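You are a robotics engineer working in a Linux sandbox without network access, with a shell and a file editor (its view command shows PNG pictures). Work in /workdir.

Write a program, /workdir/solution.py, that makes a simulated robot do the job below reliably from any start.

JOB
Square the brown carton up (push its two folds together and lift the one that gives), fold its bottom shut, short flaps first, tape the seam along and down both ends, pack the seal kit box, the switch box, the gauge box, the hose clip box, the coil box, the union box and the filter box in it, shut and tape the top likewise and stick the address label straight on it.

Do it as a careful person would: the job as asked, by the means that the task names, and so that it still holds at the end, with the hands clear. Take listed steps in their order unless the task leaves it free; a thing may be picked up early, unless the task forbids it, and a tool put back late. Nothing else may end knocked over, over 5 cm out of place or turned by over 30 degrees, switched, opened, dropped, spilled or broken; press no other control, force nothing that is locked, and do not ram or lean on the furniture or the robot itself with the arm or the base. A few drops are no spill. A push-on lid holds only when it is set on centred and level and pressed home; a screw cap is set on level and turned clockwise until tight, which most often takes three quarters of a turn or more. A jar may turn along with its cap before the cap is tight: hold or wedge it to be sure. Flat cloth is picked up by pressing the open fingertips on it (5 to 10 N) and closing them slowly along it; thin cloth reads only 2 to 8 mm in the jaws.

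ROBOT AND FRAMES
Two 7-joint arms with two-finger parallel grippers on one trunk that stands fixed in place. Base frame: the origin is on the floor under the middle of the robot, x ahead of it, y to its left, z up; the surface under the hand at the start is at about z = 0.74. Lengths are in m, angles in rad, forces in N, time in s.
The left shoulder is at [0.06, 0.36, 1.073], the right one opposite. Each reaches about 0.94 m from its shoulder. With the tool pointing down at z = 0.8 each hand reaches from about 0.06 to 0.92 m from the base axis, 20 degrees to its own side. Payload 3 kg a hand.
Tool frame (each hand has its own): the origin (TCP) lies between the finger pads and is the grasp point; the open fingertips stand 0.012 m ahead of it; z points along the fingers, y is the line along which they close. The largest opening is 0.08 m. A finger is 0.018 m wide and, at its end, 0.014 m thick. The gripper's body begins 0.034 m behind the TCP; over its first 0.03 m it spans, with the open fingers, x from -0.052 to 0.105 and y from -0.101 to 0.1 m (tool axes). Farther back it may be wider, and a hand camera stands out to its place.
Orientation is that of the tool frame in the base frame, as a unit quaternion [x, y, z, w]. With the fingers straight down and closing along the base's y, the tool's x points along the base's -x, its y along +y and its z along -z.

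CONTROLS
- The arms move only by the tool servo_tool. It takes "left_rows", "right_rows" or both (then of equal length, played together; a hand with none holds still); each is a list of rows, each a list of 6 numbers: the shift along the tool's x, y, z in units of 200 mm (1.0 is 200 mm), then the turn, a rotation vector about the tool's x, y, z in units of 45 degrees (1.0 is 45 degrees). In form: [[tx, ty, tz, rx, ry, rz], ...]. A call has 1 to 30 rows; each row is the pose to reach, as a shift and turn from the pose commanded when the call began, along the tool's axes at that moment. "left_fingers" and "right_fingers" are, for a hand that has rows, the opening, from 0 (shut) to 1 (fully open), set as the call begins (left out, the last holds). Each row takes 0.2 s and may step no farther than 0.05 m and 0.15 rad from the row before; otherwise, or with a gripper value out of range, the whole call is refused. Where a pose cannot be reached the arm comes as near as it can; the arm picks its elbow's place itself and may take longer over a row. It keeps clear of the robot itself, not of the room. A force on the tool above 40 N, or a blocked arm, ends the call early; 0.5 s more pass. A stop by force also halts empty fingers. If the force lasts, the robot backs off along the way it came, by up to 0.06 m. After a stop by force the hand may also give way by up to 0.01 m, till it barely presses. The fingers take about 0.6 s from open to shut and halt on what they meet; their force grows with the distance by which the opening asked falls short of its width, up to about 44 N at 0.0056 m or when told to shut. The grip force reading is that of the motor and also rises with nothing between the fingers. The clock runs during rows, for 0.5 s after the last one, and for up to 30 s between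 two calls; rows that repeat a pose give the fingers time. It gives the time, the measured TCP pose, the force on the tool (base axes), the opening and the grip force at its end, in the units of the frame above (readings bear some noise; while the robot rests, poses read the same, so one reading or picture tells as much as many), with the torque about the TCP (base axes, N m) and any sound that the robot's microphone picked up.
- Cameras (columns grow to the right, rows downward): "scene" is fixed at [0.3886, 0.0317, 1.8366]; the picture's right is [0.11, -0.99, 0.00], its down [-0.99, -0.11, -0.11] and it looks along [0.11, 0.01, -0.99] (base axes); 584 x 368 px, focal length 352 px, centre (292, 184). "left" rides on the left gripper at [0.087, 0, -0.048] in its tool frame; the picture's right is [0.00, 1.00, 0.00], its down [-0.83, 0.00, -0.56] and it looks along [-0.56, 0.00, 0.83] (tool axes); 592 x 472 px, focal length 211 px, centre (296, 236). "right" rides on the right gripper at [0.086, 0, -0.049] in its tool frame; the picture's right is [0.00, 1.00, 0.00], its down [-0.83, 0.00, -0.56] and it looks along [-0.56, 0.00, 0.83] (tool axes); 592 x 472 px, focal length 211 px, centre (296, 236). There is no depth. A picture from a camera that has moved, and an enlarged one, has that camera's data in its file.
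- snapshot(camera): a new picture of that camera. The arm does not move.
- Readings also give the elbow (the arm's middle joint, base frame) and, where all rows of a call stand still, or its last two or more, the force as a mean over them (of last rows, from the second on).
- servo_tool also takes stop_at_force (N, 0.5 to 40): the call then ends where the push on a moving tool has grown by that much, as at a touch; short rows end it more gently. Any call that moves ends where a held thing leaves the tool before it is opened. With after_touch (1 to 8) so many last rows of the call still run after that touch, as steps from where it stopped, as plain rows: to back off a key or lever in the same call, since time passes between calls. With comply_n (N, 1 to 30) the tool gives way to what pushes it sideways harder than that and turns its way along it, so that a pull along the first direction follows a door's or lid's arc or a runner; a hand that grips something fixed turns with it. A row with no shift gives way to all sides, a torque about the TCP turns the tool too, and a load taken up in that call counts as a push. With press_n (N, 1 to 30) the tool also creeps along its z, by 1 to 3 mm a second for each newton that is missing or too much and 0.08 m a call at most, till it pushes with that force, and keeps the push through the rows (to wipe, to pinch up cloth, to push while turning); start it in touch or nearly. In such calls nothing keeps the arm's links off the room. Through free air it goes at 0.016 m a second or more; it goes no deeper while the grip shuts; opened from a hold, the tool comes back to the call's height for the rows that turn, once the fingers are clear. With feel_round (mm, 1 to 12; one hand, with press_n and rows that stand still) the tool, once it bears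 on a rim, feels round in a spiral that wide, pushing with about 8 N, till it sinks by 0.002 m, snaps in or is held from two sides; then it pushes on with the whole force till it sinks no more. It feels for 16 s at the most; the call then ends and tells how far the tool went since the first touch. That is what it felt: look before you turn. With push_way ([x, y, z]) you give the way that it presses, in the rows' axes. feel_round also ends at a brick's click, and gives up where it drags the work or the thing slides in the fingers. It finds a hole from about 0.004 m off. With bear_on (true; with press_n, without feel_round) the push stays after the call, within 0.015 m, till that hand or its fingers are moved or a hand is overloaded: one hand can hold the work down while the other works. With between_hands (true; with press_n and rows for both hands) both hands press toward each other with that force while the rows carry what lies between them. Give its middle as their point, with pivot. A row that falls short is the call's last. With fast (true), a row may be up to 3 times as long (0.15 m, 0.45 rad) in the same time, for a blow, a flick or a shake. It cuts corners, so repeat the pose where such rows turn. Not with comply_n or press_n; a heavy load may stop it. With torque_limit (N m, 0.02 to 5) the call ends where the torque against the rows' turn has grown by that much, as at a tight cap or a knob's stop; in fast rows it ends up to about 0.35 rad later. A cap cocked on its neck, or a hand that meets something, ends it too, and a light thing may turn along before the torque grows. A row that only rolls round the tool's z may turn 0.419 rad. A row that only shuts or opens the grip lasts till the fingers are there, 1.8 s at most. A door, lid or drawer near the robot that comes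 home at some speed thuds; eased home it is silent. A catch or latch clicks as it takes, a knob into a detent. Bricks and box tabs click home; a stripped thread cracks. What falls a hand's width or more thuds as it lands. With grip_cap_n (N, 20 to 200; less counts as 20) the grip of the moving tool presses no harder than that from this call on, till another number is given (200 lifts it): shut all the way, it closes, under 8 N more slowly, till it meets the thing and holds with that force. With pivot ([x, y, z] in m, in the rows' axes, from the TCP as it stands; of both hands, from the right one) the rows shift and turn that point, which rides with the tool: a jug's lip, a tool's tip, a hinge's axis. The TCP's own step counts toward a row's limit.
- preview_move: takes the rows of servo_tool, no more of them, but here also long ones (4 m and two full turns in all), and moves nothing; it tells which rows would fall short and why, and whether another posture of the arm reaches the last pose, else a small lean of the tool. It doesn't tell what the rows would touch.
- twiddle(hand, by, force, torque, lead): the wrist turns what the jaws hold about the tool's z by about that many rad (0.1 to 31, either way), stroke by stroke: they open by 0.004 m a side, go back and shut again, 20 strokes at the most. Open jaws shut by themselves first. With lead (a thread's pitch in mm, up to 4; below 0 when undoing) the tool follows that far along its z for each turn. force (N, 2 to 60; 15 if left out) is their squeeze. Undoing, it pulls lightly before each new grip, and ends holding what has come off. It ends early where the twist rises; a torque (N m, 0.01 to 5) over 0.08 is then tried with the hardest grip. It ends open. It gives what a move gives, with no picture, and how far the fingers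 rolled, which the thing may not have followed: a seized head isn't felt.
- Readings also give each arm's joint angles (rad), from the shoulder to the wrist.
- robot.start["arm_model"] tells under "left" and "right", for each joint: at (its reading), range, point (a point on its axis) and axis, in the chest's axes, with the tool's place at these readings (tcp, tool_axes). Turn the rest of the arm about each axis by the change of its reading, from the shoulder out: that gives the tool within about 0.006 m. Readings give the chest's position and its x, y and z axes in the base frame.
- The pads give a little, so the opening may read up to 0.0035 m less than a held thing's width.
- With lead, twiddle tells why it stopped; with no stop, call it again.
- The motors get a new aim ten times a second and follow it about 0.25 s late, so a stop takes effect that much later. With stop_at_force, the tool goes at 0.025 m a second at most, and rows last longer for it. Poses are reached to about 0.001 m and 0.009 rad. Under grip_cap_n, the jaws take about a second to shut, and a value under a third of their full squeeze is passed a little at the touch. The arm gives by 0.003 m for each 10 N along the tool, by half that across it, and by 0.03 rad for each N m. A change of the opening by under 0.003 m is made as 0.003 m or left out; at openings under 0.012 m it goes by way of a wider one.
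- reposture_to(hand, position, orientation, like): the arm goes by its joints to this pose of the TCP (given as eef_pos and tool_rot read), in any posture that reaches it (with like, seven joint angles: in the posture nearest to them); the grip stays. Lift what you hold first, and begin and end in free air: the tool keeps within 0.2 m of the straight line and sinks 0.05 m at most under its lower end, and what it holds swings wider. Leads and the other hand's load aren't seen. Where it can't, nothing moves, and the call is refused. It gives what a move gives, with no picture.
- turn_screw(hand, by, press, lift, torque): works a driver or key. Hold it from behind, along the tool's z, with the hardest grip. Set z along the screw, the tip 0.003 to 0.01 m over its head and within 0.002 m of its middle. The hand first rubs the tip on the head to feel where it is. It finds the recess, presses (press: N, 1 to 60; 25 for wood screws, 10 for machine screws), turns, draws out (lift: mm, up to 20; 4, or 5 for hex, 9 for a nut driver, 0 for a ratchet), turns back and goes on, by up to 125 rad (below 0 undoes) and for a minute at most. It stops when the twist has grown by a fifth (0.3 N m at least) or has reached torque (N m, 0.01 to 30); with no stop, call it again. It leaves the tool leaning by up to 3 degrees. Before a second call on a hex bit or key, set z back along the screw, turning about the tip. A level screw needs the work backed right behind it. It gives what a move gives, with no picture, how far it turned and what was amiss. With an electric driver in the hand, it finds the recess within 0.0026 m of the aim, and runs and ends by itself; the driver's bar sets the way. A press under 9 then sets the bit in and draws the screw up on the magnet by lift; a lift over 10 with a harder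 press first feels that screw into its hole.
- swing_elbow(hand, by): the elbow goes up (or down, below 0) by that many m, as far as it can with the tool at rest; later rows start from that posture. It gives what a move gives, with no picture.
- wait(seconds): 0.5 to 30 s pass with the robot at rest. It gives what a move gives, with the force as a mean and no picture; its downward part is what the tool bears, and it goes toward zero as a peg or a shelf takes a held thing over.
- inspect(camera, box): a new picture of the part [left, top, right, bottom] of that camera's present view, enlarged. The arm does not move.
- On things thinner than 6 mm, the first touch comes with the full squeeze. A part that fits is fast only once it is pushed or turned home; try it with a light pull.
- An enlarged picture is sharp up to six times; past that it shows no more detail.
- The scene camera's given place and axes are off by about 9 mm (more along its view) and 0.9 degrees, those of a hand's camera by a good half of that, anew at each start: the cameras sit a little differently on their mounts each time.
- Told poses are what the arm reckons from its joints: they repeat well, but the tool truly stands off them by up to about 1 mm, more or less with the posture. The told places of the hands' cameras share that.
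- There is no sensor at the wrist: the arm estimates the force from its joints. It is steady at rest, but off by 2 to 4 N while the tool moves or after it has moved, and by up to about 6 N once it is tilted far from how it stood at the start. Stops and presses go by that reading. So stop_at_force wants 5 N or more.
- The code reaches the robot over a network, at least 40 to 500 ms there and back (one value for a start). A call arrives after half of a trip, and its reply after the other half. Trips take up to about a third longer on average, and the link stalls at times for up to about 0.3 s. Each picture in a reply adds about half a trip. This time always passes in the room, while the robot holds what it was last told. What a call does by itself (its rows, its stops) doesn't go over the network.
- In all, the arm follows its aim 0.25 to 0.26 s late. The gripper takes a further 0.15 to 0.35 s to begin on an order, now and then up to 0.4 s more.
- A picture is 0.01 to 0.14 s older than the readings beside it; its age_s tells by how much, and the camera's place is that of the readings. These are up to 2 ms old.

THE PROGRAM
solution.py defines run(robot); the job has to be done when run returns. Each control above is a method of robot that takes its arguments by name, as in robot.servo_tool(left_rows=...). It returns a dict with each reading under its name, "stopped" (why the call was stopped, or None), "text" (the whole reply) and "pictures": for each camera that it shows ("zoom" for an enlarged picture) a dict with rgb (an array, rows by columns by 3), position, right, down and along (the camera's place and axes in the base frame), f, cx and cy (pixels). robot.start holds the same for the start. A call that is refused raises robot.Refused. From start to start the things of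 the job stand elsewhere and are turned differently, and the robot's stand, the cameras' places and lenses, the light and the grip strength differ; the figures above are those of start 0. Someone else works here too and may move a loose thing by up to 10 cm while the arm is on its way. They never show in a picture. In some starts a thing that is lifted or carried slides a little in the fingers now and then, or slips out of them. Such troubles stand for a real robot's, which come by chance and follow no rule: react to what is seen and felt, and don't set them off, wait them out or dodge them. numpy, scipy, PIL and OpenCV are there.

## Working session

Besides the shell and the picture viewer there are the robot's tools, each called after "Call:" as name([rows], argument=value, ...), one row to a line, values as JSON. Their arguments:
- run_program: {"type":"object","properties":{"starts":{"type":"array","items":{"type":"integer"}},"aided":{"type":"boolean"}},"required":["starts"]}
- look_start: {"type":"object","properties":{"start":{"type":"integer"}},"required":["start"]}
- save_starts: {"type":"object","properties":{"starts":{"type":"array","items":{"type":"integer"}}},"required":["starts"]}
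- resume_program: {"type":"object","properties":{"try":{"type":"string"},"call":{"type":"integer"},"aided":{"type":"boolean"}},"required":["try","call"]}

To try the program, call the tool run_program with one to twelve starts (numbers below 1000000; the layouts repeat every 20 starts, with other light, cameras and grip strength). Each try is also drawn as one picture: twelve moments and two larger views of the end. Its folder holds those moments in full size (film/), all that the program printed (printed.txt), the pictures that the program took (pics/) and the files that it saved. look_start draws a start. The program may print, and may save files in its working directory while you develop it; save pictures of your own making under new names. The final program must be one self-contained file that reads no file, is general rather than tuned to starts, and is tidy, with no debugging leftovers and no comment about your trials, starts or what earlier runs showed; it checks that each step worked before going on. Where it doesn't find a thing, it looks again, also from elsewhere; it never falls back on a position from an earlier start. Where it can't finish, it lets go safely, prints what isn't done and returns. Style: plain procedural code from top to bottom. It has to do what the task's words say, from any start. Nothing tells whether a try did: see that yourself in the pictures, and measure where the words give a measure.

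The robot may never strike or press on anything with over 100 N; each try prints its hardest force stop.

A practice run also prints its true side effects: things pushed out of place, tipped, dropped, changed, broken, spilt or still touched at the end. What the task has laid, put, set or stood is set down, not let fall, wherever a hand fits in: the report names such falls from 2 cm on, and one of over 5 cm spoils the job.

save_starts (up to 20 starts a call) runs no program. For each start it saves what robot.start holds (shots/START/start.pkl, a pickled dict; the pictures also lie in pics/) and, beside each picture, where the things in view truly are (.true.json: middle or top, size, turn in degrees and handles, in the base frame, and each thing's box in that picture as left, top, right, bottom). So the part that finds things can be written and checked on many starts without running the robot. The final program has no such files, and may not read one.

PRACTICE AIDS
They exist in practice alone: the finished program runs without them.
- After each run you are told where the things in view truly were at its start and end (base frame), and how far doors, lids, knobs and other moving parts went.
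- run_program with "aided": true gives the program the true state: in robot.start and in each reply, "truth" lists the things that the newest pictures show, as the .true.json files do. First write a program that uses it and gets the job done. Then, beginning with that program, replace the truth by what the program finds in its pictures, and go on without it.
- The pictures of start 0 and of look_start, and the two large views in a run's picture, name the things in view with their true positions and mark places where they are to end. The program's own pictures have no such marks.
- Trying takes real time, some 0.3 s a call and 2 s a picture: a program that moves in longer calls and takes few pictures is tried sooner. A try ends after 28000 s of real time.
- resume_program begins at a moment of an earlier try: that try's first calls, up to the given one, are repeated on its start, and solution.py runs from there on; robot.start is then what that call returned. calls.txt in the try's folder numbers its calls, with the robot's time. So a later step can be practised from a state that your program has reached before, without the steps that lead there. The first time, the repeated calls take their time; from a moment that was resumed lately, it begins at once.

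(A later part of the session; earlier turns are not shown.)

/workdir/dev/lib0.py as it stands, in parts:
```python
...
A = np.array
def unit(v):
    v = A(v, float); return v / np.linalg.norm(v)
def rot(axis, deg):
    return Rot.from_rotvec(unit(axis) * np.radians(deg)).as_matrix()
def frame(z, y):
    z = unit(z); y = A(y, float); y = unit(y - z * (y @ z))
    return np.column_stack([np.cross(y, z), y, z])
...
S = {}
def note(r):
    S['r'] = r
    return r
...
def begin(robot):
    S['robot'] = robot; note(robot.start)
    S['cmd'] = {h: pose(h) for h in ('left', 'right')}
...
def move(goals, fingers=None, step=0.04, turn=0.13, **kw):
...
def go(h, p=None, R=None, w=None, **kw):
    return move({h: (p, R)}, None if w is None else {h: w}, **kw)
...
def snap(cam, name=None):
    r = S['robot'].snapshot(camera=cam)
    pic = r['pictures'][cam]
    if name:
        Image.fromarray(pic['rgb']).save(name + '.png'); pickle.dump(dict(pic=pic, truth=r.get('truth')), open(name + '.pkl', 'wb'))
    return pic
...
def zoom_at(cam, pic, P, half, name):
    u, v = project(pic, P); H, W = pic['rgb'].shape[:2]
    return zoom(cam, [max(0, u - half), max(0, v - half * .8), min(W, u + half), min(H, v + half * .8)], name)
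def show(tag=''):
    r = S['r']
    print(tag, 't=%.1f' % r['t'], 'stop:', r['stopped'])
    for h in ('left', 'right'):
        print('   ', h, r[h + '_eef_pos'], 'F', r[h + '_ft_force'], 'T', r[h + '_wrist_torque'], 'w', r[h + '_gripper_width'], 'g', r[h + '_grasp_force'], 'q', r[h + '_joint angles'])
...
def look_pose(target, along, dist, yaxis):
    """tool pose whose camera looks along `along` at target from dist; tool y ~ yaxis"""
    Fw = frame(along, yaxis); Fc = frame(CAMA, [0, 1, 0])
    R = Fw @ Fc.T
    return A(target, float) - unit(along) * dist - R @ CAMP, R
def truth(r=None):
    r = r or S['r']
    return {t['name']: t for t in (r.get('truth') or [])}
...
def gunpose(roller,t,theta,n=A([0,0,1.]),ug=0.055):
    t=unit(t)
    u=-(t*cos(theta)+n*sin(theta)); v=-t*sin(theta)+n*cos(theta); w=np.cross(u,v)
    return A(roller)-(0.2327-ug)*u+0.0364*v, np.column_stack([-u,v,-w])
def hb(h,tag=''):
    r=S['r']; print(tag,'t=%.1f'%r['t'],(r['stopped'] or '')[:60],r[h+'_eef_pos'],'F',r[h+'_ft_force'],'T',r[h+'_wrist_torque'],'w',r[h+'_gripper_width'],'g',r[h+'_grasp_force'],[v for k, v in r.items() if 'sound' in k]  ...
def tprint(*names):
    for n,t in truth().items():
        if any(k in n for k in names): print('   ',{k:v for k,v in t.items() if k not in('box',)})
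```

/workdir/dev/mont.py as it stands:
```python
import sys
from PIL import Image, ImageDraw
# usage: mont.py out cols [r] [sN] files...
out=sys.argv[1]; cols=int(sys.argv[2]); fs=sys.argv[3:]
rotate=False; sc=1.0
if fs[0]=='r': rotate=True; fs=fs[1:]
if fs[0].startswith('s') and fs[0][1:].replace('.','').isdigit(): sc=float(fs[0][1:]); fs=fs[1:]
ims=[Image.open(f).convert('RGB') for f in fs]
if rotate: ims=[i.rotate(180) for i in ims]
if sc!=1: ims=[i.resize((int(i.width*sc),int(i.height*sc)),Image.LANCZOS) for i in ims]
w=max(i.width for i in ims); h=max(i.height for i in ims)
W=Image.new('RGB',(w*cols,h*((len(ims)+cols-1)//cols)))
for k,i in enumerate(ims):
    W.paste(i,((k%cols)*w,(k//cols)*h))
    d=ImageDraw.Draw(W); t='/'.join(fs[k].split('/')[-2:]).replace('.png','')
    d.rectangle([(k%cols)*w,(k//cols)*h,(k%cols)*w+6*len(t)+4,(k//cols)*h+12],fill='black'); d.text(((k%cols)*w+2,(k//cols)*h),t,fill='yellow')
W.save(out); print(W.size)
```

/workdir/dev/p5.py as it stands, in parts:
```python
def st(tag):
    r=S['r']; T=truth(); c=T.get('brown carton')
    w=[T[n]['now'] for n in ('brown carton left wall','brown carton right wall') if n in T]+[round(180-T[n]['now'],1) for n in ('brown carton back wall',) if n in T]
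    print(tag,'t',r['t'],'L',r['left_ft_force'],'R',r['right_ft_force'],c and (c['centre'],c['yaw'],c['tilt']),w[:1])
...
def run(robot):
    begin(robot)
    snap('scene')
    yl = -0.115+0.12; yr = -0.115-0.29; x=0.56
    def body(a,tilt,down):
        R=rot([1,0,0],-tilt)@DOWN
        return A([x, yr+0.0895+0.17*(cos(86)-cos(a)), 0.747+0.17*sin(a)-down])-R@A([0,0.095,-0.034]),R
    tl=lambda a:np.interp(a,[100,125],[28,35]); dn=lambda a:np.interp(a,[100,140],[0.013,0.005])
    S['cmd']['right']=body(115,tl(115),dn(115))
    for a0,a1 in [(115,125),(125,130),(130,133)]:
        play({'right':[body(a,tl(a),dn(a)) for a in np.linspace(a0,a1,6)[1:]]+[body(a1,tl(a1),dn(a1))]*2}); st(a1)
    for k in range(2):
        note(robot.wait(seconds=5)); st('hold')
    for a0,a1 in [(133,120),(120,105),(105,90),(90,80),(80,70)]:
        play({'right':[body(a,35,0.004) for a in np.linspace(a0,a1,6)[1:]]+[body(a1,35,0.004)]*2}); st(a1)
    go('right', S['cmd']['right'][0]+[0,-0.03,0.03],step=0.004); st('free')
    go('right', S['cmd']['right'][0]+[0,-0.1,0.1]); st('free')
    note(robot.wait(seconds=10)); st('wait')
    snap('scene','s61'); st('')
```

Call:
run_program(starts=[6], aided=true)

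```text
start 6: the program ran to its end; ended at 22 s after 15 calls; force stops 0; side effects: pk gun is still touched; picture: runs/016_start6/film.png
truly, at the start (base frame, m): brown carton middle [0.56, -0.015, 0.742], turned -90.0 degrees; seal kit box middle [0.486, 0.382, 0.752], turned 154.0 degrees; brown carton inside top [0.515, -0.015, 0.828], turned -90.0 degrees; switch box middle [0.606, 0.164, 0.754], turned -69.0 degrees; gauge box middle [0.777, 0.327, 0.758], turned 170.0 degrees; hose clip box middle [0.631, 0.281, 0.755], turned 81.0 degrees; coil box middle [0.767, 0.029, 0.76], turned 60.0 degrees; union box middle [0.738, 0.112, 0.753], turned 97.0 degrees; filter box middle [0.439, 0.289, 0.759], turned 90.0 degrees; address label middle [0.79, -0.3, 0.815], turned -90.0 degrees; brown carton back top flap middle [0.654, -0.185, 0.752], turned to 0.0 degrees (shut 90.0, open 0.0); brown carton back wall middle [0.56, -0.185, 0.752], turned to 178.0 degrees (shut 90.0, open 0.0); brown carton back bottom flap middle [0.466, -0.185, 0.752], turned to 0.0 degrees (shut 90.0, open 0.0); label feeder middle [0.816, -0.3, 0.777], turned -90.0 degrees; blue tape gun middle [0.579, -0.453, 0.769], turned 5.0 degrees; brown carton front top flap middle [0.654, -0.015, 0.742], turned to 0.0 degrees (shut 90.0, open 0.0)
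truly, at the end (base frame, m): seal kit box middle [0.486, 0.382, 0.752], turned 154.0 degrees; brown carton inside top [0.515, -0.015, 0.828], turned -90.0 degrees; switch box middle [0.606, 0.164, 0.754], turned -69.0 degrees; gauge box middle [0.777, 0.327, 0.758], turned 170.0 degrees; hose clip box middle [0.631, 0.281, 0.755], turned 81.0 degrees; coil box middle [0.767, 0.029, 0.76], turned 60.0 degrees; union box middle [0.738, 0.112, 0.753], turned 97.0 degrees; address label middle [0.79, -0.3, 0.815], turned -90.0 degrees; blue tape gun middle [0.676, -0.082, 0.915], turned 0.0 degrees; brown carton left wall middle [0.56, 0.02, 0.749], turned to 2.0 degrees (shut 90.0, open 0.0); brown carton left top flap middle [0.65, 0.02, 0.749], turned to 0.0 degrees (shut 90.0, open 0.0); brown carton front top flap middle [0.654, -0.015, 0.742], turned to 0.0 degrees (shut 90.0, open 0.0); brown carton left bottom flap middle [0.47, 0.02, 0.749], turned to 0.0 degrees (shut 90.0, open 0.0); brown carton front bottom flap middle [0.466, -0.015, 0.742], turned to 0.0 degrees (shut 90.0, open 0.0); brown carton back top flap middle [0.654, -0.185, 0.751], turned to 0.5 degrees (shut 90.0, open 0.0); brown carton back wall middle [0.56, -0.185, 0.752], turned to 178.0 degrees (shut 90.0, open 0.0)
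truly, parts that move: brown carton back top flap turns from 90 (shut) to 0 (open) degrees: 0 at the start, 0 to 0.5 on the way, 0.5 at the end; brown carton back wall turns from 90 (shut) to 0 (open) degrees: 178 at the start, 178 to 178 on the way, 178 at the end; brown carton back bottom flap turns from 90 (shut) to 0 (open) degrees: 0 at the start, 0 to 0 on the way, 0 at the end; brown carton front top flap turns from 90 (shut) to 0 (open) degrees: 0 at the start, 0 to 0 on the way, 0 at the end; brown carton left wall turns from 90 (shut) to 0 (open) degrees: 2 at the start, 2 to 2 on the way, 2 at the end; brown carton right wall turns from 90 (shut) to 0 (open) degrees: 2 at the start, 2 to 2 on the way, 2 at the end; brown carton right bottom flap turns from 90 (shut) to 0 (open) degrees: -0 at the start, -0 to -0 on the way, -0 at the end; brown carton right top flap turns from 90 (shut) to 0 (open) degrees: -0 at the start, -0 to -0 on the way, -0 at the end
 -0.02] w 0.0451 g 0.1 
at t=5.2  [0.5414, -0.4729, 0.7672] F [1.6, 0.3, 1.6] T [-0.19, 0.23, 0.0] w 0.0451 g 0.1 
shut t=7.7  [0.5415, -0.4731, 0.767] F [0.6, 0.0, 1.3] T [-0.23, 0.21, -0.09] w 0.0218 g 44.7 
lift t=10.7  [0.5411, -0.473, 0.8164] F [-1.5, 0.9, -3.0] T [-0.29, 0.24, -0.05] w 0.0218 g 44.8 
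    {'name': 'blue tape gun', 'centre': [0.578, -0.452, 0.818], 'size': [0.307, 0.125, 0.058], 'yaw': 5.0, 'tilt': 0, 'foot_top_z': [0.789, 0.848], 'handles': [[0.486, -0.477, 0.819]]}
up t=12.6  [0.5408, -0.4737, 1.0164] F [0.6, 2.6, -3.4] T [-0.51, 0.47, -0.07] w 0.0218 g 44.9 
nose down t=17.7  [0.6494, -0.0806, 1.0408] F [-1.8, 1.2, -4.7] T [0.09, 0.11, -0.31] w 0.0218 g 45.5 
 t=17.7  [0.5796, 0.0212, 0.8743] F [-0.2, 0.3, -1.7] T [-0.35, 0.14, 0.07] w 0.0801 g 0.0 
    {'name': 'blue tape gun', 'centre': [0.676, -0.082, 1.008], 'size': [0.307, 0.125, 0.058], 'yaw': 0.0, 'tilt': 90, 'foot_top_z': [0.844, 1.172], 'handles': [[0.635, -0.082, 1.094]]}
near t=19.1  [0.6487, -0.0794, 0.9665] F [-2.8, 0.9, -2.4] T [-0.18, -0.04, -0.37] w 0.0218 g 44.6 
  off right stopped in row 9 (right hand): the force on the tool changed by as much as  [ 0.0004 -0.0003  0.0164] 0.002
touch t=21.4 stopped in row 9 (right hand): the force on the tool changed [0.6496, -0.0803, 0.9475] F [0.7, 2.1, -1.2] T [-0.32, 0.04, 0.04] w 0.0218 g 44.9 
t: 21.4
left_eef_pos: [0.5796, 0.0212, 0.8743]
left_tool_rot: [0.68, 0.68, -0.194, 0.192]
left_ft_force: [-1.0, 0.6, -1.1]
left_wrist_torque: [-0.24, 0.02, 0.21]
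left_gripper_width: 0.0801
left_grasp_force: 0.0
left_joint angles: [0.12, 0.473, 0.426, 2.094, 0.738, 0.452, -1.737]
left_elbow: [0.2649, 0.3009, 1.3201]
right_eef_pos: [0.6496, -0.0803, 0.9475]
right_tool_rot: [0.43, 0.562, 0.561, -0.43]
right_ft_force: [0.7, 2.1, -1.2]
right_wrist_torque: [-0.32, 0.04, 0.04]
right_gripper_width: 0.0218
right_grasp_force: 44.9
right_joint angles: [-0.019, 0.63, 0.176, 1.892, 1.611, 1.414, 0.354]
right_elbow: [0.312, -0.35, 1.2813]
right joints allow a turn about the tool's z of: [1.571, -3.84]
chest position: [0.0001, -0.0, 1.0732]
chest axes: [[1.0, 0.0, -0.0001], [0.0, 1.0, 0.0], [0.0001, 0.0, 1.0]]
stopped in row 9 (right hand): the force on the tool changed by as much as was asked; the commanded pose now lies on the row's line, as far along as the tool got
    {'name': 'blue tape gun', 'centre': [0.676, -0.082, 0.915], 'size': [0.307, 0.125, 0.058], 'yaw': 0.0, 'tilt': 90, 'foot_top_z': [0.75, 1.079], 'handles': [[0.635, -0.082, 1.0]]}
```

```bash
cd /workdir; python dev/mont.py /tmp/m.png 3 runs/016_start6/a{0,1,2}.png
```

```text
(1776, 472)
```

View /tmp/m.png

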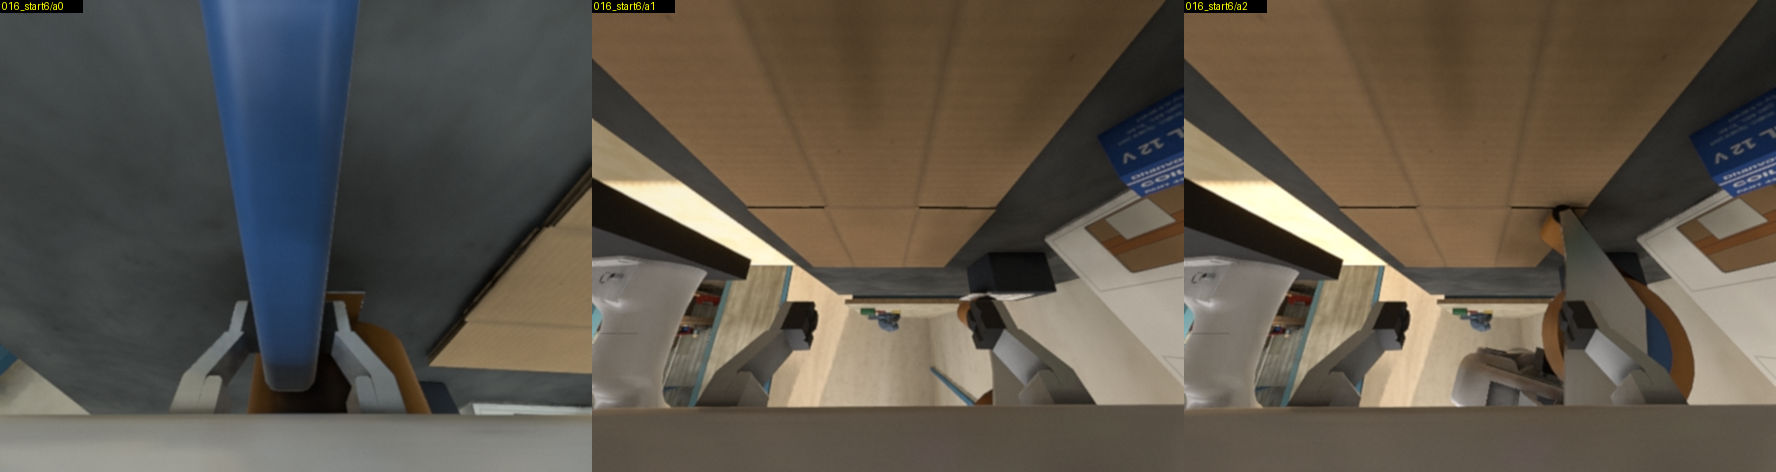

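```bash
cd /workdir; cat > dev/p7.py <<'E'
def run(robot):
    begin(robot)
    def state(tag):
        hb('right',tag); T=truth()
        g=T.get('blue tape gun'); c=T.get('brown carton') or T.get('brown carton left wall')
        print('     gun',g and (g['centre'],g['handles'],g['tilt'],g['yaw']),'carton',c and c['centre'],[n for n in T if 'tape' in n and 'gun' not in n])
    z=0.7665-0.003
    go('right',*gunpose([0.66,-0.08,z],[-1,0,0],75),step=0.001); note(robot.wait(seconds=0.5)); snap('left','b0'); state('press')
    for k,x in enumerate([0.65,0.63,0.60,0.56,0.52]):
        go('right',*gunpose([x,-0.08,z],[-1,0,0],75),step=0.004); state(x)
        pic=snap('left','b%d'%(k+1))
    zoom_at('left',pic,[0.56,-0.08,0.77],110,'bz')
    print(S['r']['text'])
    tprint('')
E
cat dev/lib0.py dev/p7.py > solution.py
```

```text
(no output)
```

Call:
resume_program(try="016_start6", call=14, aided=true)

```text
start 6: the program ran to its end; ended at 37 s after 14 calls; force stops 0; side effects: pk gun is still touched; picture: runs/017_start6/film.png
truly, at the start (base frame, m): brown carton middle [0.56, -0.015, 0.742], turned -90.0 degrees; seal kit box middle [0.486, 0.382, 0.752], turned 154.0 degrees; brown carton inside top [0.515, -0.015, 0.828], turned -90.0 degrees; switch box middle [0.606, 0.164, 0.754], turned -69.0 degrees; gauge box middle [0.777, 0.327, 0.758], turned 170.0 degrees; hose clip box middle [0.631, 0.281, 0.755], turned 81.0 degrees; coil box middle [0.767, 0.029, 0.76], turned 60.0 degrees; union box middle [0.738, 0.112, 0.753], turned 97.0 degrees; filter box middle [0.439, 0.289, 0.759], turned 90.0 degrees; address label middle [0.79, -0.3, 0.815], turned -90.0 degrees; brown carton back top flap middle [0.654, -0.185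, 0.752], turned to 0.0 degrees (shut 90.0, open 0.0); brown carton back wall middle [0.56, -0.185, 0.752], turned to 178.0 degrees (shut 90.0, open 0.0); brown carton back bottom flap middle [0.466, -0.185, 0.752], turned to 0.0 degrees (shut 90.0, open 0.0); label feeder middle [0.816, -0.3, 0.777], turned -90.0 degrees; blue tape gun middle [0.579, -0.453, 0.769], turned 5.0 degrees; brown carton front top flap middle [0.654, -0.015, 0.742], turned to 0.0 degrees (shut 90.0, open 0.0)
truly, at the end (base frame, m): seal kit box middle [0.486, 0.382, 0.752], turned 154.0 degrees; brown carton inside top [0.515, -0.015, 0.828], turned -90.0 degrees; switch box middle [0.606, 0.164, 0.754], turned -69.0 degrees; gauge box middle [0.777, 0.327, 0.758], turned 170.0 degrees; hose clip box middle [0.631, 0.281, 0.755], turned 81.0 degrees; coil box middle [0.767, 0.029, 0.76], turned 60.0 degrees; union box middle [0.738, 0.112, 0.753], turned 97.0 degrees; filter box middle [0.439, 0.289, 0.759], turned 90.0 degrees; address label middle [0.79, -0.3, 0.815], turned -90.0 degrees; blue tape gun middle [0.536, -0.081, 0.915], turned 0.0 degrees; brown carton left wall middle [0.56, 0.02, 0.749], turned to 2.0 degrees (shut 90.0, open 0.0); brown carton left top flap middle [0.65, 0.02, 0.749], turned to 0.0 degrees (shut 90.0, open 0.0); brown carton front top flap middle [0.654, -0.015, 0.742], turned to 0.0 degrees (shut 90.0, open 0.0); brown carton left bottom flap middle [0.47, 0.02, 0.749], turned to 0.0 degrees (shut 90.0, open 0.0); brown carton front bottom flap middle [0.466, -0.015, 0.742], turned to 0.0 degrees (shut 90.0, open 0.0); brown carton back bottom flap middle [0.466, -0.185, 0.752], turned to 0.0 degrees (shut 90.0, open 0.0)
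truly, parts that move: brown carton back top flap turns from 90 (shut) to 0 (open) degrees: 0 at the start, 0 to 0.5 on the way, 0.5 at the end; brown carton back wall turns from 90 (shut) to 0 (open) degrees: 178 at the start, 178 to 178 on the way, 178 at the end; brown carton back bottom flap turns from 90 (shut) to 0 (open) degrees: 0 at the start, 0 to 0 on the way, 0 at the end; brown carton front top flap turns from 90 (shut) to 0 (open) degrees: 0 at the start, 0 to 0 on the way, 0 at the end; brown carton left wall turns from 90 (shut) to 0 (open) degrees: 2 at the start, 2 to 2 on the way, 2 at the end; brown carton left top flap turns from 90 (shut) to 0 (open) degrees: 0 at the start, 0 to 0 on the way, 0 at the end; brown carton left bottom flap turns from 90 (shut) to 0 (open) degrees: 0 at the start, 0 to 0 on the way, 0 at the end; brown carton front bottom flap turns from 90 (shut) to 0 (open) degrees: 0 at the start, 0 to 0 on the way, 0 at the end
 'switch box', 'centre': [0.606, 0.164, 0.754], 'size': [0.072, 0.042, 0.028], 'yaw': -69.0, 'tilt': 0, 'foot_top_z': [0.74, 0.768]}
    {'name': 'gauge box', 'centre': [0.777, 0.327, 0.758], 'size': [0.055, 0.055, 0.036], 'yaw': 170.0, 'tilt': 0, 'foot_top_z': [0.74, 0.776]}
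    {'name': 'hose clip box', 'centre': [0.631, 0.281, 0.755], 'size': [0.06, 0.048, 0.03], 'yaw': 81.0, 'tilt': 0, 'foot_top_z': [0.74, 0.77]}
    {'name': 'coil box', 'centre': [0.767, 0.029, 0.76], 'size': [0.052, 0.046, 0.04], 'yaw': 60.0, 'tilt': 0, 'foot_top_z': [0.74, 0.78]}
    {'name': 'union box', 'centre': [0.738, 0.112, 0.753], 'size': [0.058, 0.04, 0.026], 'yaw': 97.0, 'tilt': 0, 'foot_top_z': [0.74, 0.766]}
    {'name': 'filter box', 'centre': [0.439, 0.289, 0.759], 'size': [0.042, 0.042, 0.038], 'yaw': 90.0, 'tilt': 0, 'foot_top_z': [0.74, 0.778]}
    {'name': 'address label', 'centre': [0.79, -0.3, 0.815], 'size': [0.076, 0.114, 0.0], 'yaw': -90.0, 'tilt': 0, 'foot_top_z': [0.814, 0.816]}
    {'name': 'blue tape gun', 'centre': [0.536, -0.081, 0.915], 'size': [0.307, 0.125, 0.058], 'yaw': 0.0, 'tilt': 90, 'foot_top_z': [0.75, 1.08], 'handles': [[0.494, -0.081, 1.0]]}
    {'name': 'brown carton left wall', 'centre': [0.56, 0.02, 0.749], 'moves': 'turns', 'axis': [-1.0, 0.0, 0.0], 'pivot': [0.56, -0.065, 0.75], 'now': 2.0, 'shut_open': [90.0, 0.0]}
    {'name': 'brown carton left top flap', 'centre': [0.65, 0.02, 0.749], 'handles': [[0.685, 0.02, 0.749]], 'moves': 'turns', 'axis': [0.0, 1.0, -0.03], 'pivot': [0.607, 0.02, 0.749], 'now': 0.0, 'shut_open': [90.0, 0.0]}
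    {'name': 'brown carton front top flap', 'centre': [0.654, -0.015, 0.742], 'handles': [[0.689, -0.015, 0.742]], 'moves': 'turns', 'axis': [0.0, -1.0, 0.0], 'pivot': [0.611, -0.015, 0.742], 'now': 0.0, 'shut_open': [90.0, 0.0]}
    {'name': 'brown carton left bottom flap', 'centre': [0.47, 0.02, 0.749], 'handles': [[0.435, -0.007, 0.749]], 'moves': 'turns', 'axis': [0.0, -1.0, 0.03], 'pivot': [0.513, 0.02, 0.749], 'now': 0.0, 'shut_open': [90.0, 0.0]}
    {'name': 'brown carton front bottom flap', 'centre': [0.466, -0.015, 0.742], 'handles': [[0.431, 0.024, 0.742]], 'moves': 'turns', 'axis': [0.0, 1.0, 0.0], 'pivot': [0.509, -0.015, 0.742], 'now': 0.0, 'shut_open': [90.0, 0.0]}
    {'name': 'brown carton back bottom flap', 'centre': [0.466, -0.185, 0.752], 'handles': [[0.431, -0.224, 0.751]], 'moves': 'turns', 'axis': [0.0, -1.0, 0.0], 'pivot': [0.509, -0.185, 0.752], 'now': 0.0, 'shut_open': [90.0, 0.0]}
```

```bash
cd /workdir; head -16 runs/017_start6/printed.txt; python dev/mont.py /tmp/m.png 3 r runs/017_start6/b{3,5,z}.png
```

```text
press t=23.8  [0.649, -0.0793, 0.9473] F [0.7, 1.0, 6.9] T [-0.43, 0.03, 0.13] w 0.0218 g 44.9 
     gun ([0.676, -0.081, 0.914], [[0.635, -0.081, 1.0]], 90, 0.0) carton [0.56, -0.015, 0.742] []
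0.65 t=25.4  [0.6395, -0.0792, 0.9474] F [1.2, 0.2, 5.5] T [-0.22, -0.22, 0.03] w 0.0218 g 44.9 
     gun ([0.666, -0.081, 0.915], [[0.624, -0.081, 1.0]], 90, 0.0) carton [0.56, 0.02, 0.749] []
0.63 t=27.5  [0.619, -0.079, 0.9473] F [1.9, 1.1, 6.2] T [-0.25, -0.21, -0.01] w 0.0218 g 44.8 
     gun ([0.646, -0.081, 0.915], [[0.604, -0.081, 1.0]], 90, 0.0) carton [0.56, 0.02, 0.749] []
0.6 t=30.1  [0.5891, -0.0794, 0.9476] F [2.2, 0.7, 5.0] T [-0.12, -0.17, 0.02] w 0.0218 g 44.8 
     gun ([0.616, -0.081, 0.915], [[0.574, -0.081, 1.0]], 90, 0.0) carton [0.56, 0.02, 0.749] []
0.56 t=33.1  [0.5493, -0.0791, 0.9475] F [1.0, 1.5, 4.4] T [-0.21, -0.1, -0.16] w 0.0218 g 44.8 
     gun ([0.576, -0.081, 0.915], [[0.534, -0.081, 1.0]], 90, 0.0) carton [0.56, 0.02, 0.749] []
0.52 t=36.0  [0.5092, -0.0793, 0.9476] F [1.0, 2.2, 5.6] T [-0.11, -0.28, -0.14] w 0.0218 g 45.2 
     gun ([0.536, -0.081, 0.915], [[0.494, -0.081, 1.0]], 90, 0.0) carton [0.56, 0.02, 0.749] []
t: 36.0
left_eef_pos: [0.5795, 0.0215, 0.8742]
left_tool_rot: [0.68, 0.681, -0.194, 0.192]
left_ft_force: [-1.1, 0.4, -1.1]
(1776, 472)
```

View /tmp/m.png

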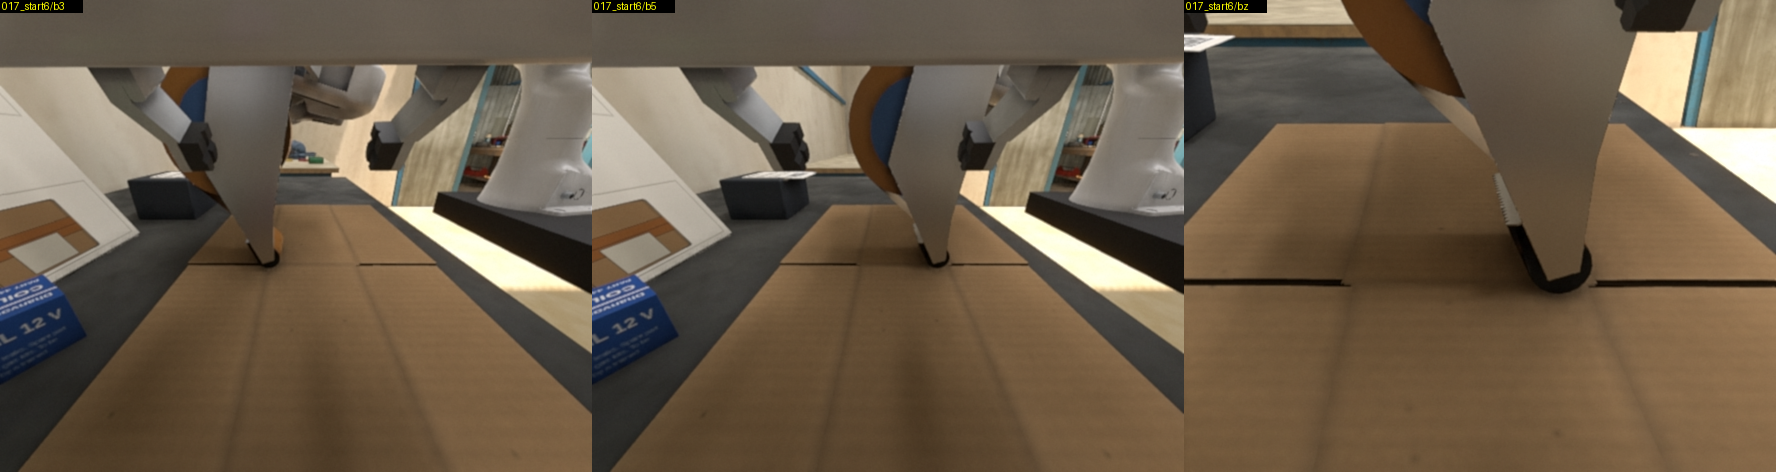

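```bash
cd /workdir; cat > dev/p7.py <<'E'
def run(robot):
    begin(robot)
    def state(tag):
        hb('right',tag); T=truth()
        g=T.get('blue tape gun'); c=T.get('brown carton') or T.get('brown carton left wall')
        print('     gun',g and (g['centre'],g['handles'],g['tilt'],g['yaw']),'carton',c and c['centre'],[n for n in T if 'tape' in n and 'gun' not in n])
    go('right',*gunpose([0.66,-0.08,0.80],[-1,0,0],75))
    lp,lR=look_pose([0.58,0.02,0.77],[0,-1,-0.6],0.22,[1,0,0])
    y=0.02
    move({'right':gunpose([0.6,y,0.80],[-1,0,0],75),'left':(lp,lR)})
    k=0
    for th,dz in [(75,0.006),(45,0.006),(100,0.006),(120,0.004)]:
        go('right',*gunpose([0.6,y,0.79],[-1,0,0],th))
        go('right',*gunpose([0.6,y,0.772],[-1,0,0],th),step=0.01)
        go('right',*gunpose([0.6,y,0.764-dz],[-1,0,0],th),step=0.002); note(robot.wait(seconds=1)); state('press %d'%th)
        go('right',*gunpose([0.52,y,0.764-dz],[-1,0,0],th),step=0.005); 
        pic=snap('left'); zoom_at('left',pic,[0.56,y,0.77],120,'b%d'%k); k+=1; state('rolled')
        go('right',*gunpose([0.52,y,0.79],[-1,0,0],th),step=0.005); state('up')
        pic=snap('left'); zoom_at('left',pic,[0.56,y,0.77],120,'b%d'%k); k+=1
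E
cat dev/lib0.py dev/p7.py > solution.py
```

```text
(no output)
```

Call:
resume_program(try="016_start6", call=14, aided=true)

```text
start 6: the program ran to its end; ended at 77 s after 42 calls; force stops 0; side effects: pk gun is still touched; picture: runs/018_start6/film.png
truly, at the start (base frame, m): brown carton middle [0.56, -0.015, 0.742], turned -90.0 degrees; seal kit box middle [0.486, 0.382, 0.752], turned 154.0 degrees; brown carton inside top [0.515, -0.015, 0.828], turned -90.0 degrees; switch box middle [0.606, 0.164, 0.754], turned -69.0 degrees; gauge box middle [0.777, 0.327, 0.758], turned 170.0 degrees; hose clip box middle [0.631, 0.281, 0.755], turned 81.0 degrees; coil box middle [0.767, 0.029, 0.76], turned 60.0 degrees; union box middle [0.738, 0.112, 0.753], turned 97.0 degrees; filter box middle [0.439, 0.289, 0.759], turned 90.0 degrees; address label middle [0.79, -0.3, 0.815], turned -90.0 degrees; brown carton back top flap middle [0.654, -0.185, 0.752], turned to 0.0 degrees (shut 90.0, open 0.0); brown carton back wall middle [0.56, -0.185, 0.752], turned to 178.0 degrees (shut 90.0, open 0.0); brown carton back bottom flap middle [0.466, -0.185, 0.752], turned to 0.0 degrees (shut 90.0, open 0.0); label feeder middle [0.816, -0.3, 0.777], turned -90.0 degrees; blue tape gun middle [0.579, -0.453, 0.769], turned 5.0 degrees; brown carton front top flap middle [0.654, -0.015, 0.742], turned to 0.0 degrees (shut 90.0, open 0.0)
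truly, at the end (base frame, m): brown carton middle [0.56, -0.015, 0.742], turned -90.0 degrees; seal kit box middle [0.486, 0.382, 0.752], turned 154.0 degrees; brown carton inside top [0.515, -0.015, 0.828], turned -90.0 degrees; switch box middle [0.606, 0.164, 0.754], turned -69.0 degrees; gauge box middle [0.777, 0.327, 0.758], turned 170.0 degrees; hose clip box middle [0.631, 0.281, 0.755], turned 81.0 degrees; coil box middle [0.767, 0.029, 0.76], turned 60.0 degrees; union box middle [0.738, 0.112, 0.753], turned 97.0 degrees; filter box middle [0.439, 0.289, 0.759], turned 90.0 degrees; address label middle [0.79, -0.3, 0.815], turned -90.0 degrees; blue tape gun middle [0.635, 0.019, 0.883], turned 180.0 degrees; brown carton left wall middle [0.56, 0.02, 0.749], turned to 2.0 degrees (shut 90.0, open 0.0); brown carton left top flap middle [0.65, 0.02, 0.749], turned to 0.0 degrees (shut 90.0, open 0.0); brown carton front top flap middle [0.654, -0.015, 0.742], turned to 0.1 degrees (shut 90.0, open 0.0); brown carton left bottom flap middle [0.47, 0.02, 0.749], turned to 0.0 degrees (shut 90.0, open 0.0); brown carton front bottom flap middle [0.466, -0.015, 0.742], turned to 0.1 degrees (shut 90.0, open 0.0)
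truly, parts that move: brown carton back top flap turns from 90 (shut) to 0 (open) degrees: 0 at the start, 0 to 0.5 on the way, 0.4 at the end; brown carton back wall turns from 90 (shut) to 0 (open) degrees: 178 at the start, 178 to 178 on the way, 178 at the end; brown carton back bottom flap turns from 90 (shut) to 0 (open) degrees: 0 at the start, 0 to 0 on the way, 0 at the end; brown carton front top flap turns from 90 (shut) to 0 (open) degrees: 0 at the start, 0 to 0.1 on the way, 0.1 at the end; brown carton left wall turns from 90 (shut) to 0 (open) degrees: 2 at the start, 2 to 2 on the way, 2 at the end; brown carton left top flap turns from 90 (shut) to 0 (open) degrees: 0 at the start, 0 to 0 on the way, 0 at the end; brown carton left bottom flap turns from 90 (shut) to 0 (open) degrees: 0 at the start, 0 to 0 on the way, 0 at the end; brown carton front bottom flap turns from 90 (shut) to 0 (open) degrees: 0 at the start, 0 to 0.1 on the way, 0.1 at the end
press 75 t=29.1  [0.5889, 0.0214, 0.9449] F [-1.6, 1.2, 13.4] T [-0.57, 0.08, -0.13] w 0.0218 g 45.0 
     gun ([0.615, 0.02, 0.912], [[0.574, 0.02, 0.998]], 90, 0.0) carton [0.56, 0.02, 0.748] []
rolled t=33.0  [0.5102, 0.0219, 0.9445] F [1.9, 2.5, 12.9] T [-0.3, -0.41, -0.09] w 0.0218 g 44.7 
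     gun ([0.537, 0.02, 0.912], [[0.494, 0.02, 0.997]], 90, 0.0) carton [0.56, 0.02, 0.748] []
up t=35.5  [0.5089, 0.0204, 0.9712] F [-0.1, 2.3, -3.7] T [-0.11, 0.06, -0.23] w 0.0218 g 45.5 
     gun ([0.535, 0.019, 0.938], [[0.494, 0.019, 1.024]], 90, 0.0) carton [0.56, -0.015, 0.742] []
press 45 t=42.5  [0.4993, 0.0208, 0.9117] F [1.3, 0.4, 3.2] T [-0.03, -0.36, 0.1] w 0.0218 g 45.2 
     gun ([0.539, 0.019, 0.897], [[0.46, 0.019, 0.95]], 90, 0.0) carton [0.56, -0.015, 0.742] []
rolled t=46.3  [0.4196, 0.021, 0.911] F [0.1, 2.2, 6.2] T [-0.4, -0.59, 0.0] w 0.0218 g 45.2 
     gun ([0.459, 0.019, 0.897], [[0.38, 0.019, 0.949]], 90, 0.0) carton [0.56, -0.015, 0.742] []
up t=48.9  [0.4199, 0.0206, 0.9421] F [-0.4, 2.3, -2.0] T [-0.15, 0.26, -0.13] w 0.0218 g 45.0 
     gun ([0.459, 0.019, 0.927], [[0.381, 0.019, 0.981]], 90, 0.0) carton [0.56, -0.015, 0.742] []
press 100 t=56.7  [0.6672, 0.021, 0.9327] F [1.9, 3.1, 13.4] T [-0.44, 0.7, -0.03] w 0.0218 g 44.5 
     gun ([0.676, 0.019, 0.891], [[0.678, 0.02, 0.986]], 90, -180.0) carton [0.56, -0.015, 0.742] []
rolled t=60.7  [0.5866, 0.0218, 0.9325] F [1.7, 3.6, 12.0] T [-0.2, 0.75, -0.18] w 0.0218 g 44.7 
     gun ([0.596, 0.02, 0.891], [[0.598, 0.02, 0.986]], 90, -180.0) carton [0.56, -0.015, 0.742] []
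up t=63.3  [0.5866, 0.0205, 0.9587] F [1.9, -0.4, -5.0] T [0.11, -0.06, 0.04] w 0.0218 g 44.8 
     gun ([0.596, 0.019, 0.918], [[0.596, 0.019, 1.013]], 90, -179.0) carton [0.56, -0.015, 0.742] []
press 120 t=69.9  [0.719, 0.0216, 0.901] F [-3.8, -1.0, 11.9] T [-0.56, 0.51, -0.24] w 0.0218 g 44.4 
     gun ([0.714, 0.02, 0.859], [[0.747, 0.02, 0.948]], 90, -180.0) carton [0.56, -0.015, 0.742] []
rolled t=73.7  [0.6395, 0.0209, 0.8975] F [2.7, 2.3, 4.5] T [-0.07, 0.92, 0.11] w 0.0218 g 45.3 
     gun ([0.633, 0.019, 0.856], [[0.668, 0.019, 0.944]], 90, 180.0) carton [0.56, -0.015, 0.742] []
up t=76.2  [0.6401, 0.0202, 0.9253] F [0.0, 2.0, -3.5] T [-0.13, -0.16, -0.07] w 0.0218 g 45.2 
     gun ([0.635, 0.019, 0.883], [[0.668, 0.018, 0.973]], 90, 180.0) carton [0.56, -0.015, 0.742] []
```

```bash
cd /workdir; python dev/mont.py /tmp/m.png 4 r s0.75 runs/018_start6/b{0,1,2,3,4,5,6,7}.png
```

```text
(1776, 708)
```

View /tmp/m.png

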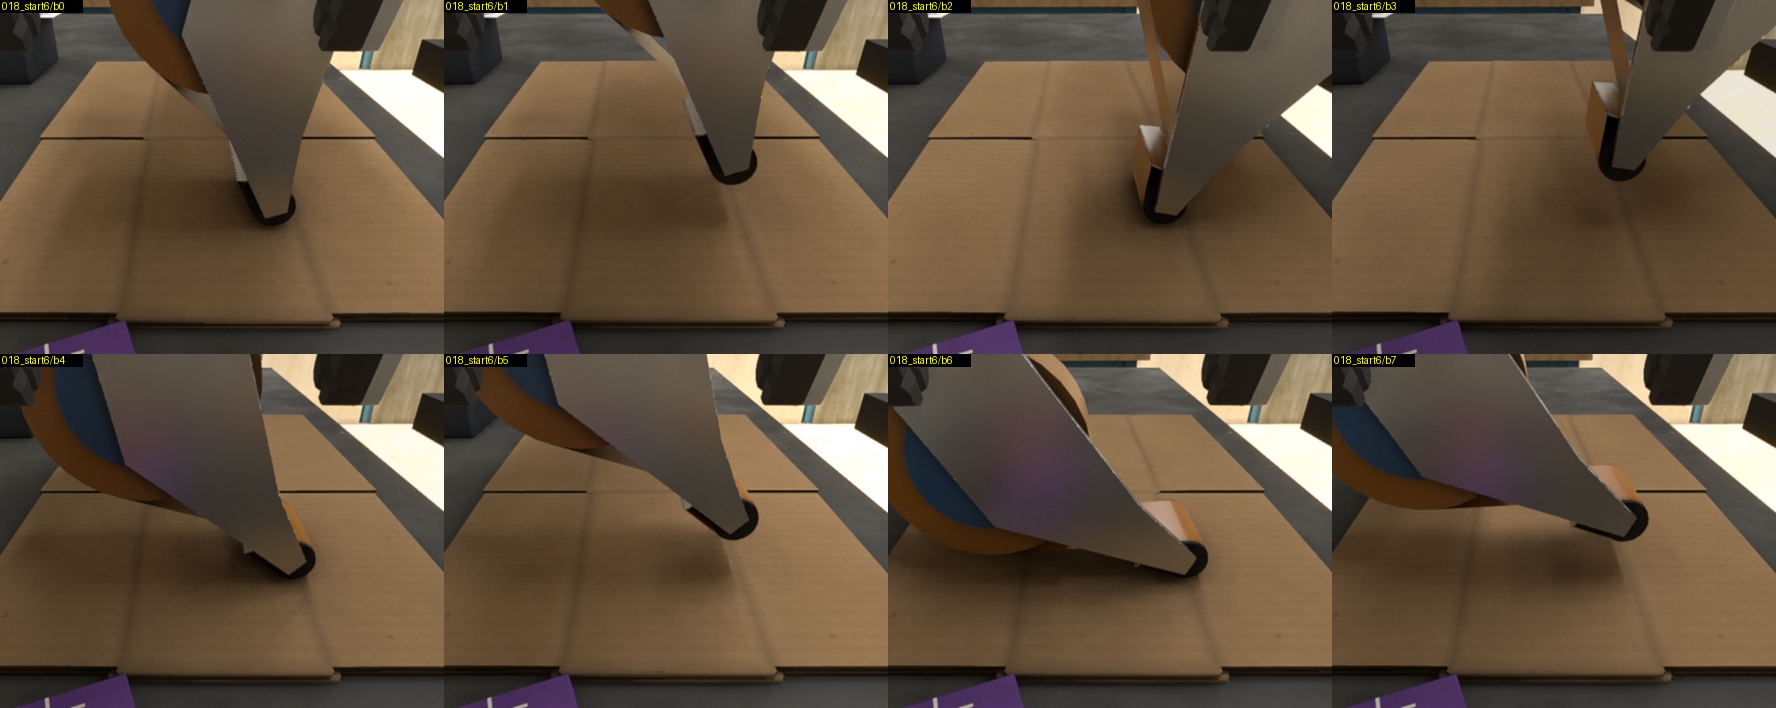

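```bash
cd /workdir
python - <<'E'
s=open('/workdir/dev/p5.py').read()
i=s.index("    for k in range(2):")
s=s[:i]+'''    go('right', S['cmd']['right'][0]+[0,0,0.02],step=0.003); st('free')
    go('right', S['cmd']['right'][0]+[0,-0.1,0.1]); st('free')
    note(robot.wait(seconds=5)); st('wait')
    snap('scene','s61'); st('')
'''
open('/workdir/dev/p5.py','w').write(s)
E
cat dev/lib0.py dev/p5.py > solution.py
```

```text
(no output)
```

Call:
resume_program(try="014_start15", call=15, aided=true)

```text
start 15: the program ran to its end; ended at 41 s after 8 calls; force stops 0; side effects: none; picture: runs/019_start15/film.png
truly, at the start (base frame, m): brown carton middle [0.56, -0.115, 0.742], turned -90.0 degrees; seal kit box middle [0.443, 0.269, 0.752], turned -68.0 degrees; brown carton inside top [0.515, -0.115, 0.828], turned -90.0 degrees; switch box middle [0.666, 0.285, 0.754], turned -169.0 degrees; gauge box middle [0.53, 0.206, 0.758], turned 104.0 degrees; hose clip box middle [0.724, 0.108, 0.755], turned -52.0 degrees; coil box middle [0.743, 0.205, 0.76], turned 144.0 degrees; union box middle [0.534, 0.112, 0.753], turned -128.0 degrees; filter box middle [0.737, 0.017, 0.759], turned 18.0 degrees; address label middle [0.79, -0.4, 0.815], turned -90.0 degrees; brown carton back wall middle [0.56, -0.285, 0.752], turned to 178.0 degrees (shut 90.0, open 0.0); brown carton back bottom flap middle [0.466, -0.285, 0.752], turned to 0.0 degrees (shut 90.0, open 0.0); brown carton back top flap middle [0.654, -0.285, 0.752], turned to 0.0 degrees (shut 90.0, open 0.0); brown carton front bottom flap middle [0.466, -0.115, 0.742], turned to 0.0 degrees (shut 90.0, open 0.0); brown carton left wall middle [0.56, -0.08, 0.749], turned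 to 2.0 degrees (shut 90.0, open 0.0); brown carton left bottom flap middle [0.47, -0.08, 0.749], turned to 0.0 degrees (shut 90.0, open 0.0)
truly, at the end (base frame, m): brown carton middle [0.56, -0.278, 0.742], turned -91.0 degrees; seal kit box middle [0.443, 0.269, 0.752], turned -68.0 degrees; switch box middle [0.666, 0.285, 0.754], turned -169.0 degrees; gauge box middle [0.53, 0.206, 0.758], turned 104.0 degrees; hose clip box middle [0.724, 0.108, 0.755], turned -52.0 degrees; coil box middle [0.743, 0.205, 0.76], turned 144.0 degrees; union box middle [0.534, 0.112, 0.753], turned -128.0 degrees; filter box middle [0.737, 0.017, 0.759], turned 18.0 degrees; address label middle [0.79, -0.4, 0.815], turned -90.0 degrees; brown carton back wall middle [0.559, -0.298, 0.914], turned to 97.0 degrees (shut 90.0, open 0.0); brown carton back top flap middle [0.653, -0.299, 0.914], turned to 0.0 degrees (shut 90.0, open 0.0); brown carton back bottom flap middle [0.466, -0.297, 0.914], turned to 0.0 degrees (shut 90.0, open 0.0); brown carton right wall middle [0.558, -0.41, 0.828], turned to 83.0 degrees (shut 90.0, open 0.0); brown carton right top flap middle [0.648, -0.411, 0.828], turned to -0.0 degrees (shut 90.0, open 0.0); brown carton right bottom flap middle [0.468, -0.409, 0.828], turned to -0.0 degrees (shut 90.0, open 0.0); brown carton left wall middle [0.561, -0.166, 0.828], turned to 83.0 degrees (shut 90.0, open 0.0)
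truly, parts that move: brown carton back wall turns from 90 (shut) to 0 (open) degrees: 178 at the start, 45 to 178 on the way, 97 at the end; brown carton back bottom flap turns from 90 (shut) to 0 (open) degrees: 0 at the start, 0 to 0 on the way, 0 at the end; brown carton back top flap turns from 90 (shut) to 0 (open) degrees: 0 at the start, 0 to 0 on the way, 0 at the end; brown carton front bottom flap turns from 90 (shut) to 0 (open) degrees: 0 at the start, 0 to 0 on the way, 0 at the end; brown carton left wall turns from 90 (shut) to 0 (open) degrees: 2 at the start, 2 to 84.8 on the way, 83 at the end; brown carton left bottom flap turns from 90 (shut) to 0 (open) degrees: 0 at the start, 0 to 0 on the way, 0 at the end; brown carton right wall turns from 90 (shut) to 0 (open) degrees: 113.8 at the start, 83 to 135 on the way, 83 at the end; brown carton right top flap turns from 90 (shut) to 0 (open) degrees: -0 at the start, -0 to -0 on the way, -0 at the end
125 t 27.5 L [0.3, 1.9, -0.9] R [-0.9, 1.7, 5.2] ([0.56, -0.276, 0.742], -91.0, 0) [126.6]
130 t 29.5 L [0.4, 2.0, -0.9] R [-1.4, 1.1, 2.4] ([0.56, -0.278, 0.742], -91.0, 0) [131.9]
133 t 31.5 L [0.3, 1.8, -0.9] R [-1.2, -0.4, 1.1] ([0.56, -0.278, 0.742], -91.0, 0) [135.0]
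free t 33.5 L [0.3, 1.9, -0.9] R [-0.8, 0.8, -1.1] ([0.56, -0.278, 0.742], -91.0, 0) [124.3]
free t 34.8 L [0.3, 2.2, -0.9] R [-1.9, 0.8, -0.3] ([0.56, -0.278, 0.742], -91.0, 0) [84.8]
wait t 40.4 L [0.2, 2.1, -0.8] R [-2.1, 1.2, -0.5] ([0.56, -0.278, 0.742], -91.0, 0) [83.0]
 t 40.4 L [0.2, 2.1, -0.8] R [-2.1, 1.2, -0.5] ([0.56, -0.278, 0.742], -91.0, 0) [83.0]
```

```bash
cd /workdir
tail -12 runs/019_start15/calls.txt
cat >> dev/lib0.py <<'E'
def cs(tag=''):
    r=S['r']; T=truth(); c=T.get('brown carton')
    s=' '.join(''.join(w[0] for w in n.split()[2:]) + '=%.0f' % t['now'] for n, t in sorted(T.items()) if 'now' in t)
    print(tag,'t=%.0f'%r['t'],'STOP' if r['stopped'] else '','L',r['left_ft_force'],'R',r['right_ft_force'],c and (c['centre'],c['yaw'],c['tilt']),s,[v for k, v in r.items() if 'sound' in k] or '')
def fx(z,x):
    z=unit(z); return frame(z,np.cross(z,A(x,float)))
E
cat > dev/p8.py <<'E'
def run(robot):
    begin(robot)
    C=A([0.56,-0.278-0.012,0.868])   # grip centre
    def hands(C,a,half):
        Q=rot([0,1,0],a)
        return {'left':(C+[0,half-0.012,0],Q@fx([0,-1,0],[0,0,1])),'right':(C-[0,half-0.012,0],Q@fx([0,1,0],[0,0,1]))}
    move(hands(C+[0,0,0.15],0,0.19),{'left':0.05,'right':0.05}); show()
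    move(hands(C,0,0.15)); cs('pre')
    move(hands(C,0,0.128),step=0.01); cs('near')
    move(hands(C,0,0.1205),step=0.002); cs('squeeze'); snap('scene','c0')
    C2=A([0.58,-0.2,0.98])
    move(hands(C+[0,0,0.04],0,0.1205),step=0.01); cs('lift')
    move(hands(C2,0,0.1205),step=0.02); cs('lift')
    move(hands(C2,90,0.1205),turn=0.1); cs('turned'); snap('scene','c1'); show(); tprint('carton')
    move(hands(A([0.58,-0.2,0.888]),90,0.1205),step=0.02); cs('low')
    move(hands(A([0.58,-0.2,0.875]),90,0.1205),step=0.002); cs('down')
    move(hands(A([0.58,-0.2,0.875]),90,0.15),step=0.005); cs('free')
    snap('scene','c2'); cs(); tprint('carton')
E
cat dev/lib0.py dev/p8.py > solution.py
```

```text
12 19.5 s servo_tool
13 21.5 s servo_tool
14 23.5 s servo_tool
15 25.4 s servo_tool
16 25.5 s snapshot
17 27.5 s servo_tool
18 29.5 s servo_tool
19 31.5 s servo_tool
20 33.5 s servo_tool
21 34.8 s servo_tool
22 40.4 s wait
23 40.4 s snapshot
```

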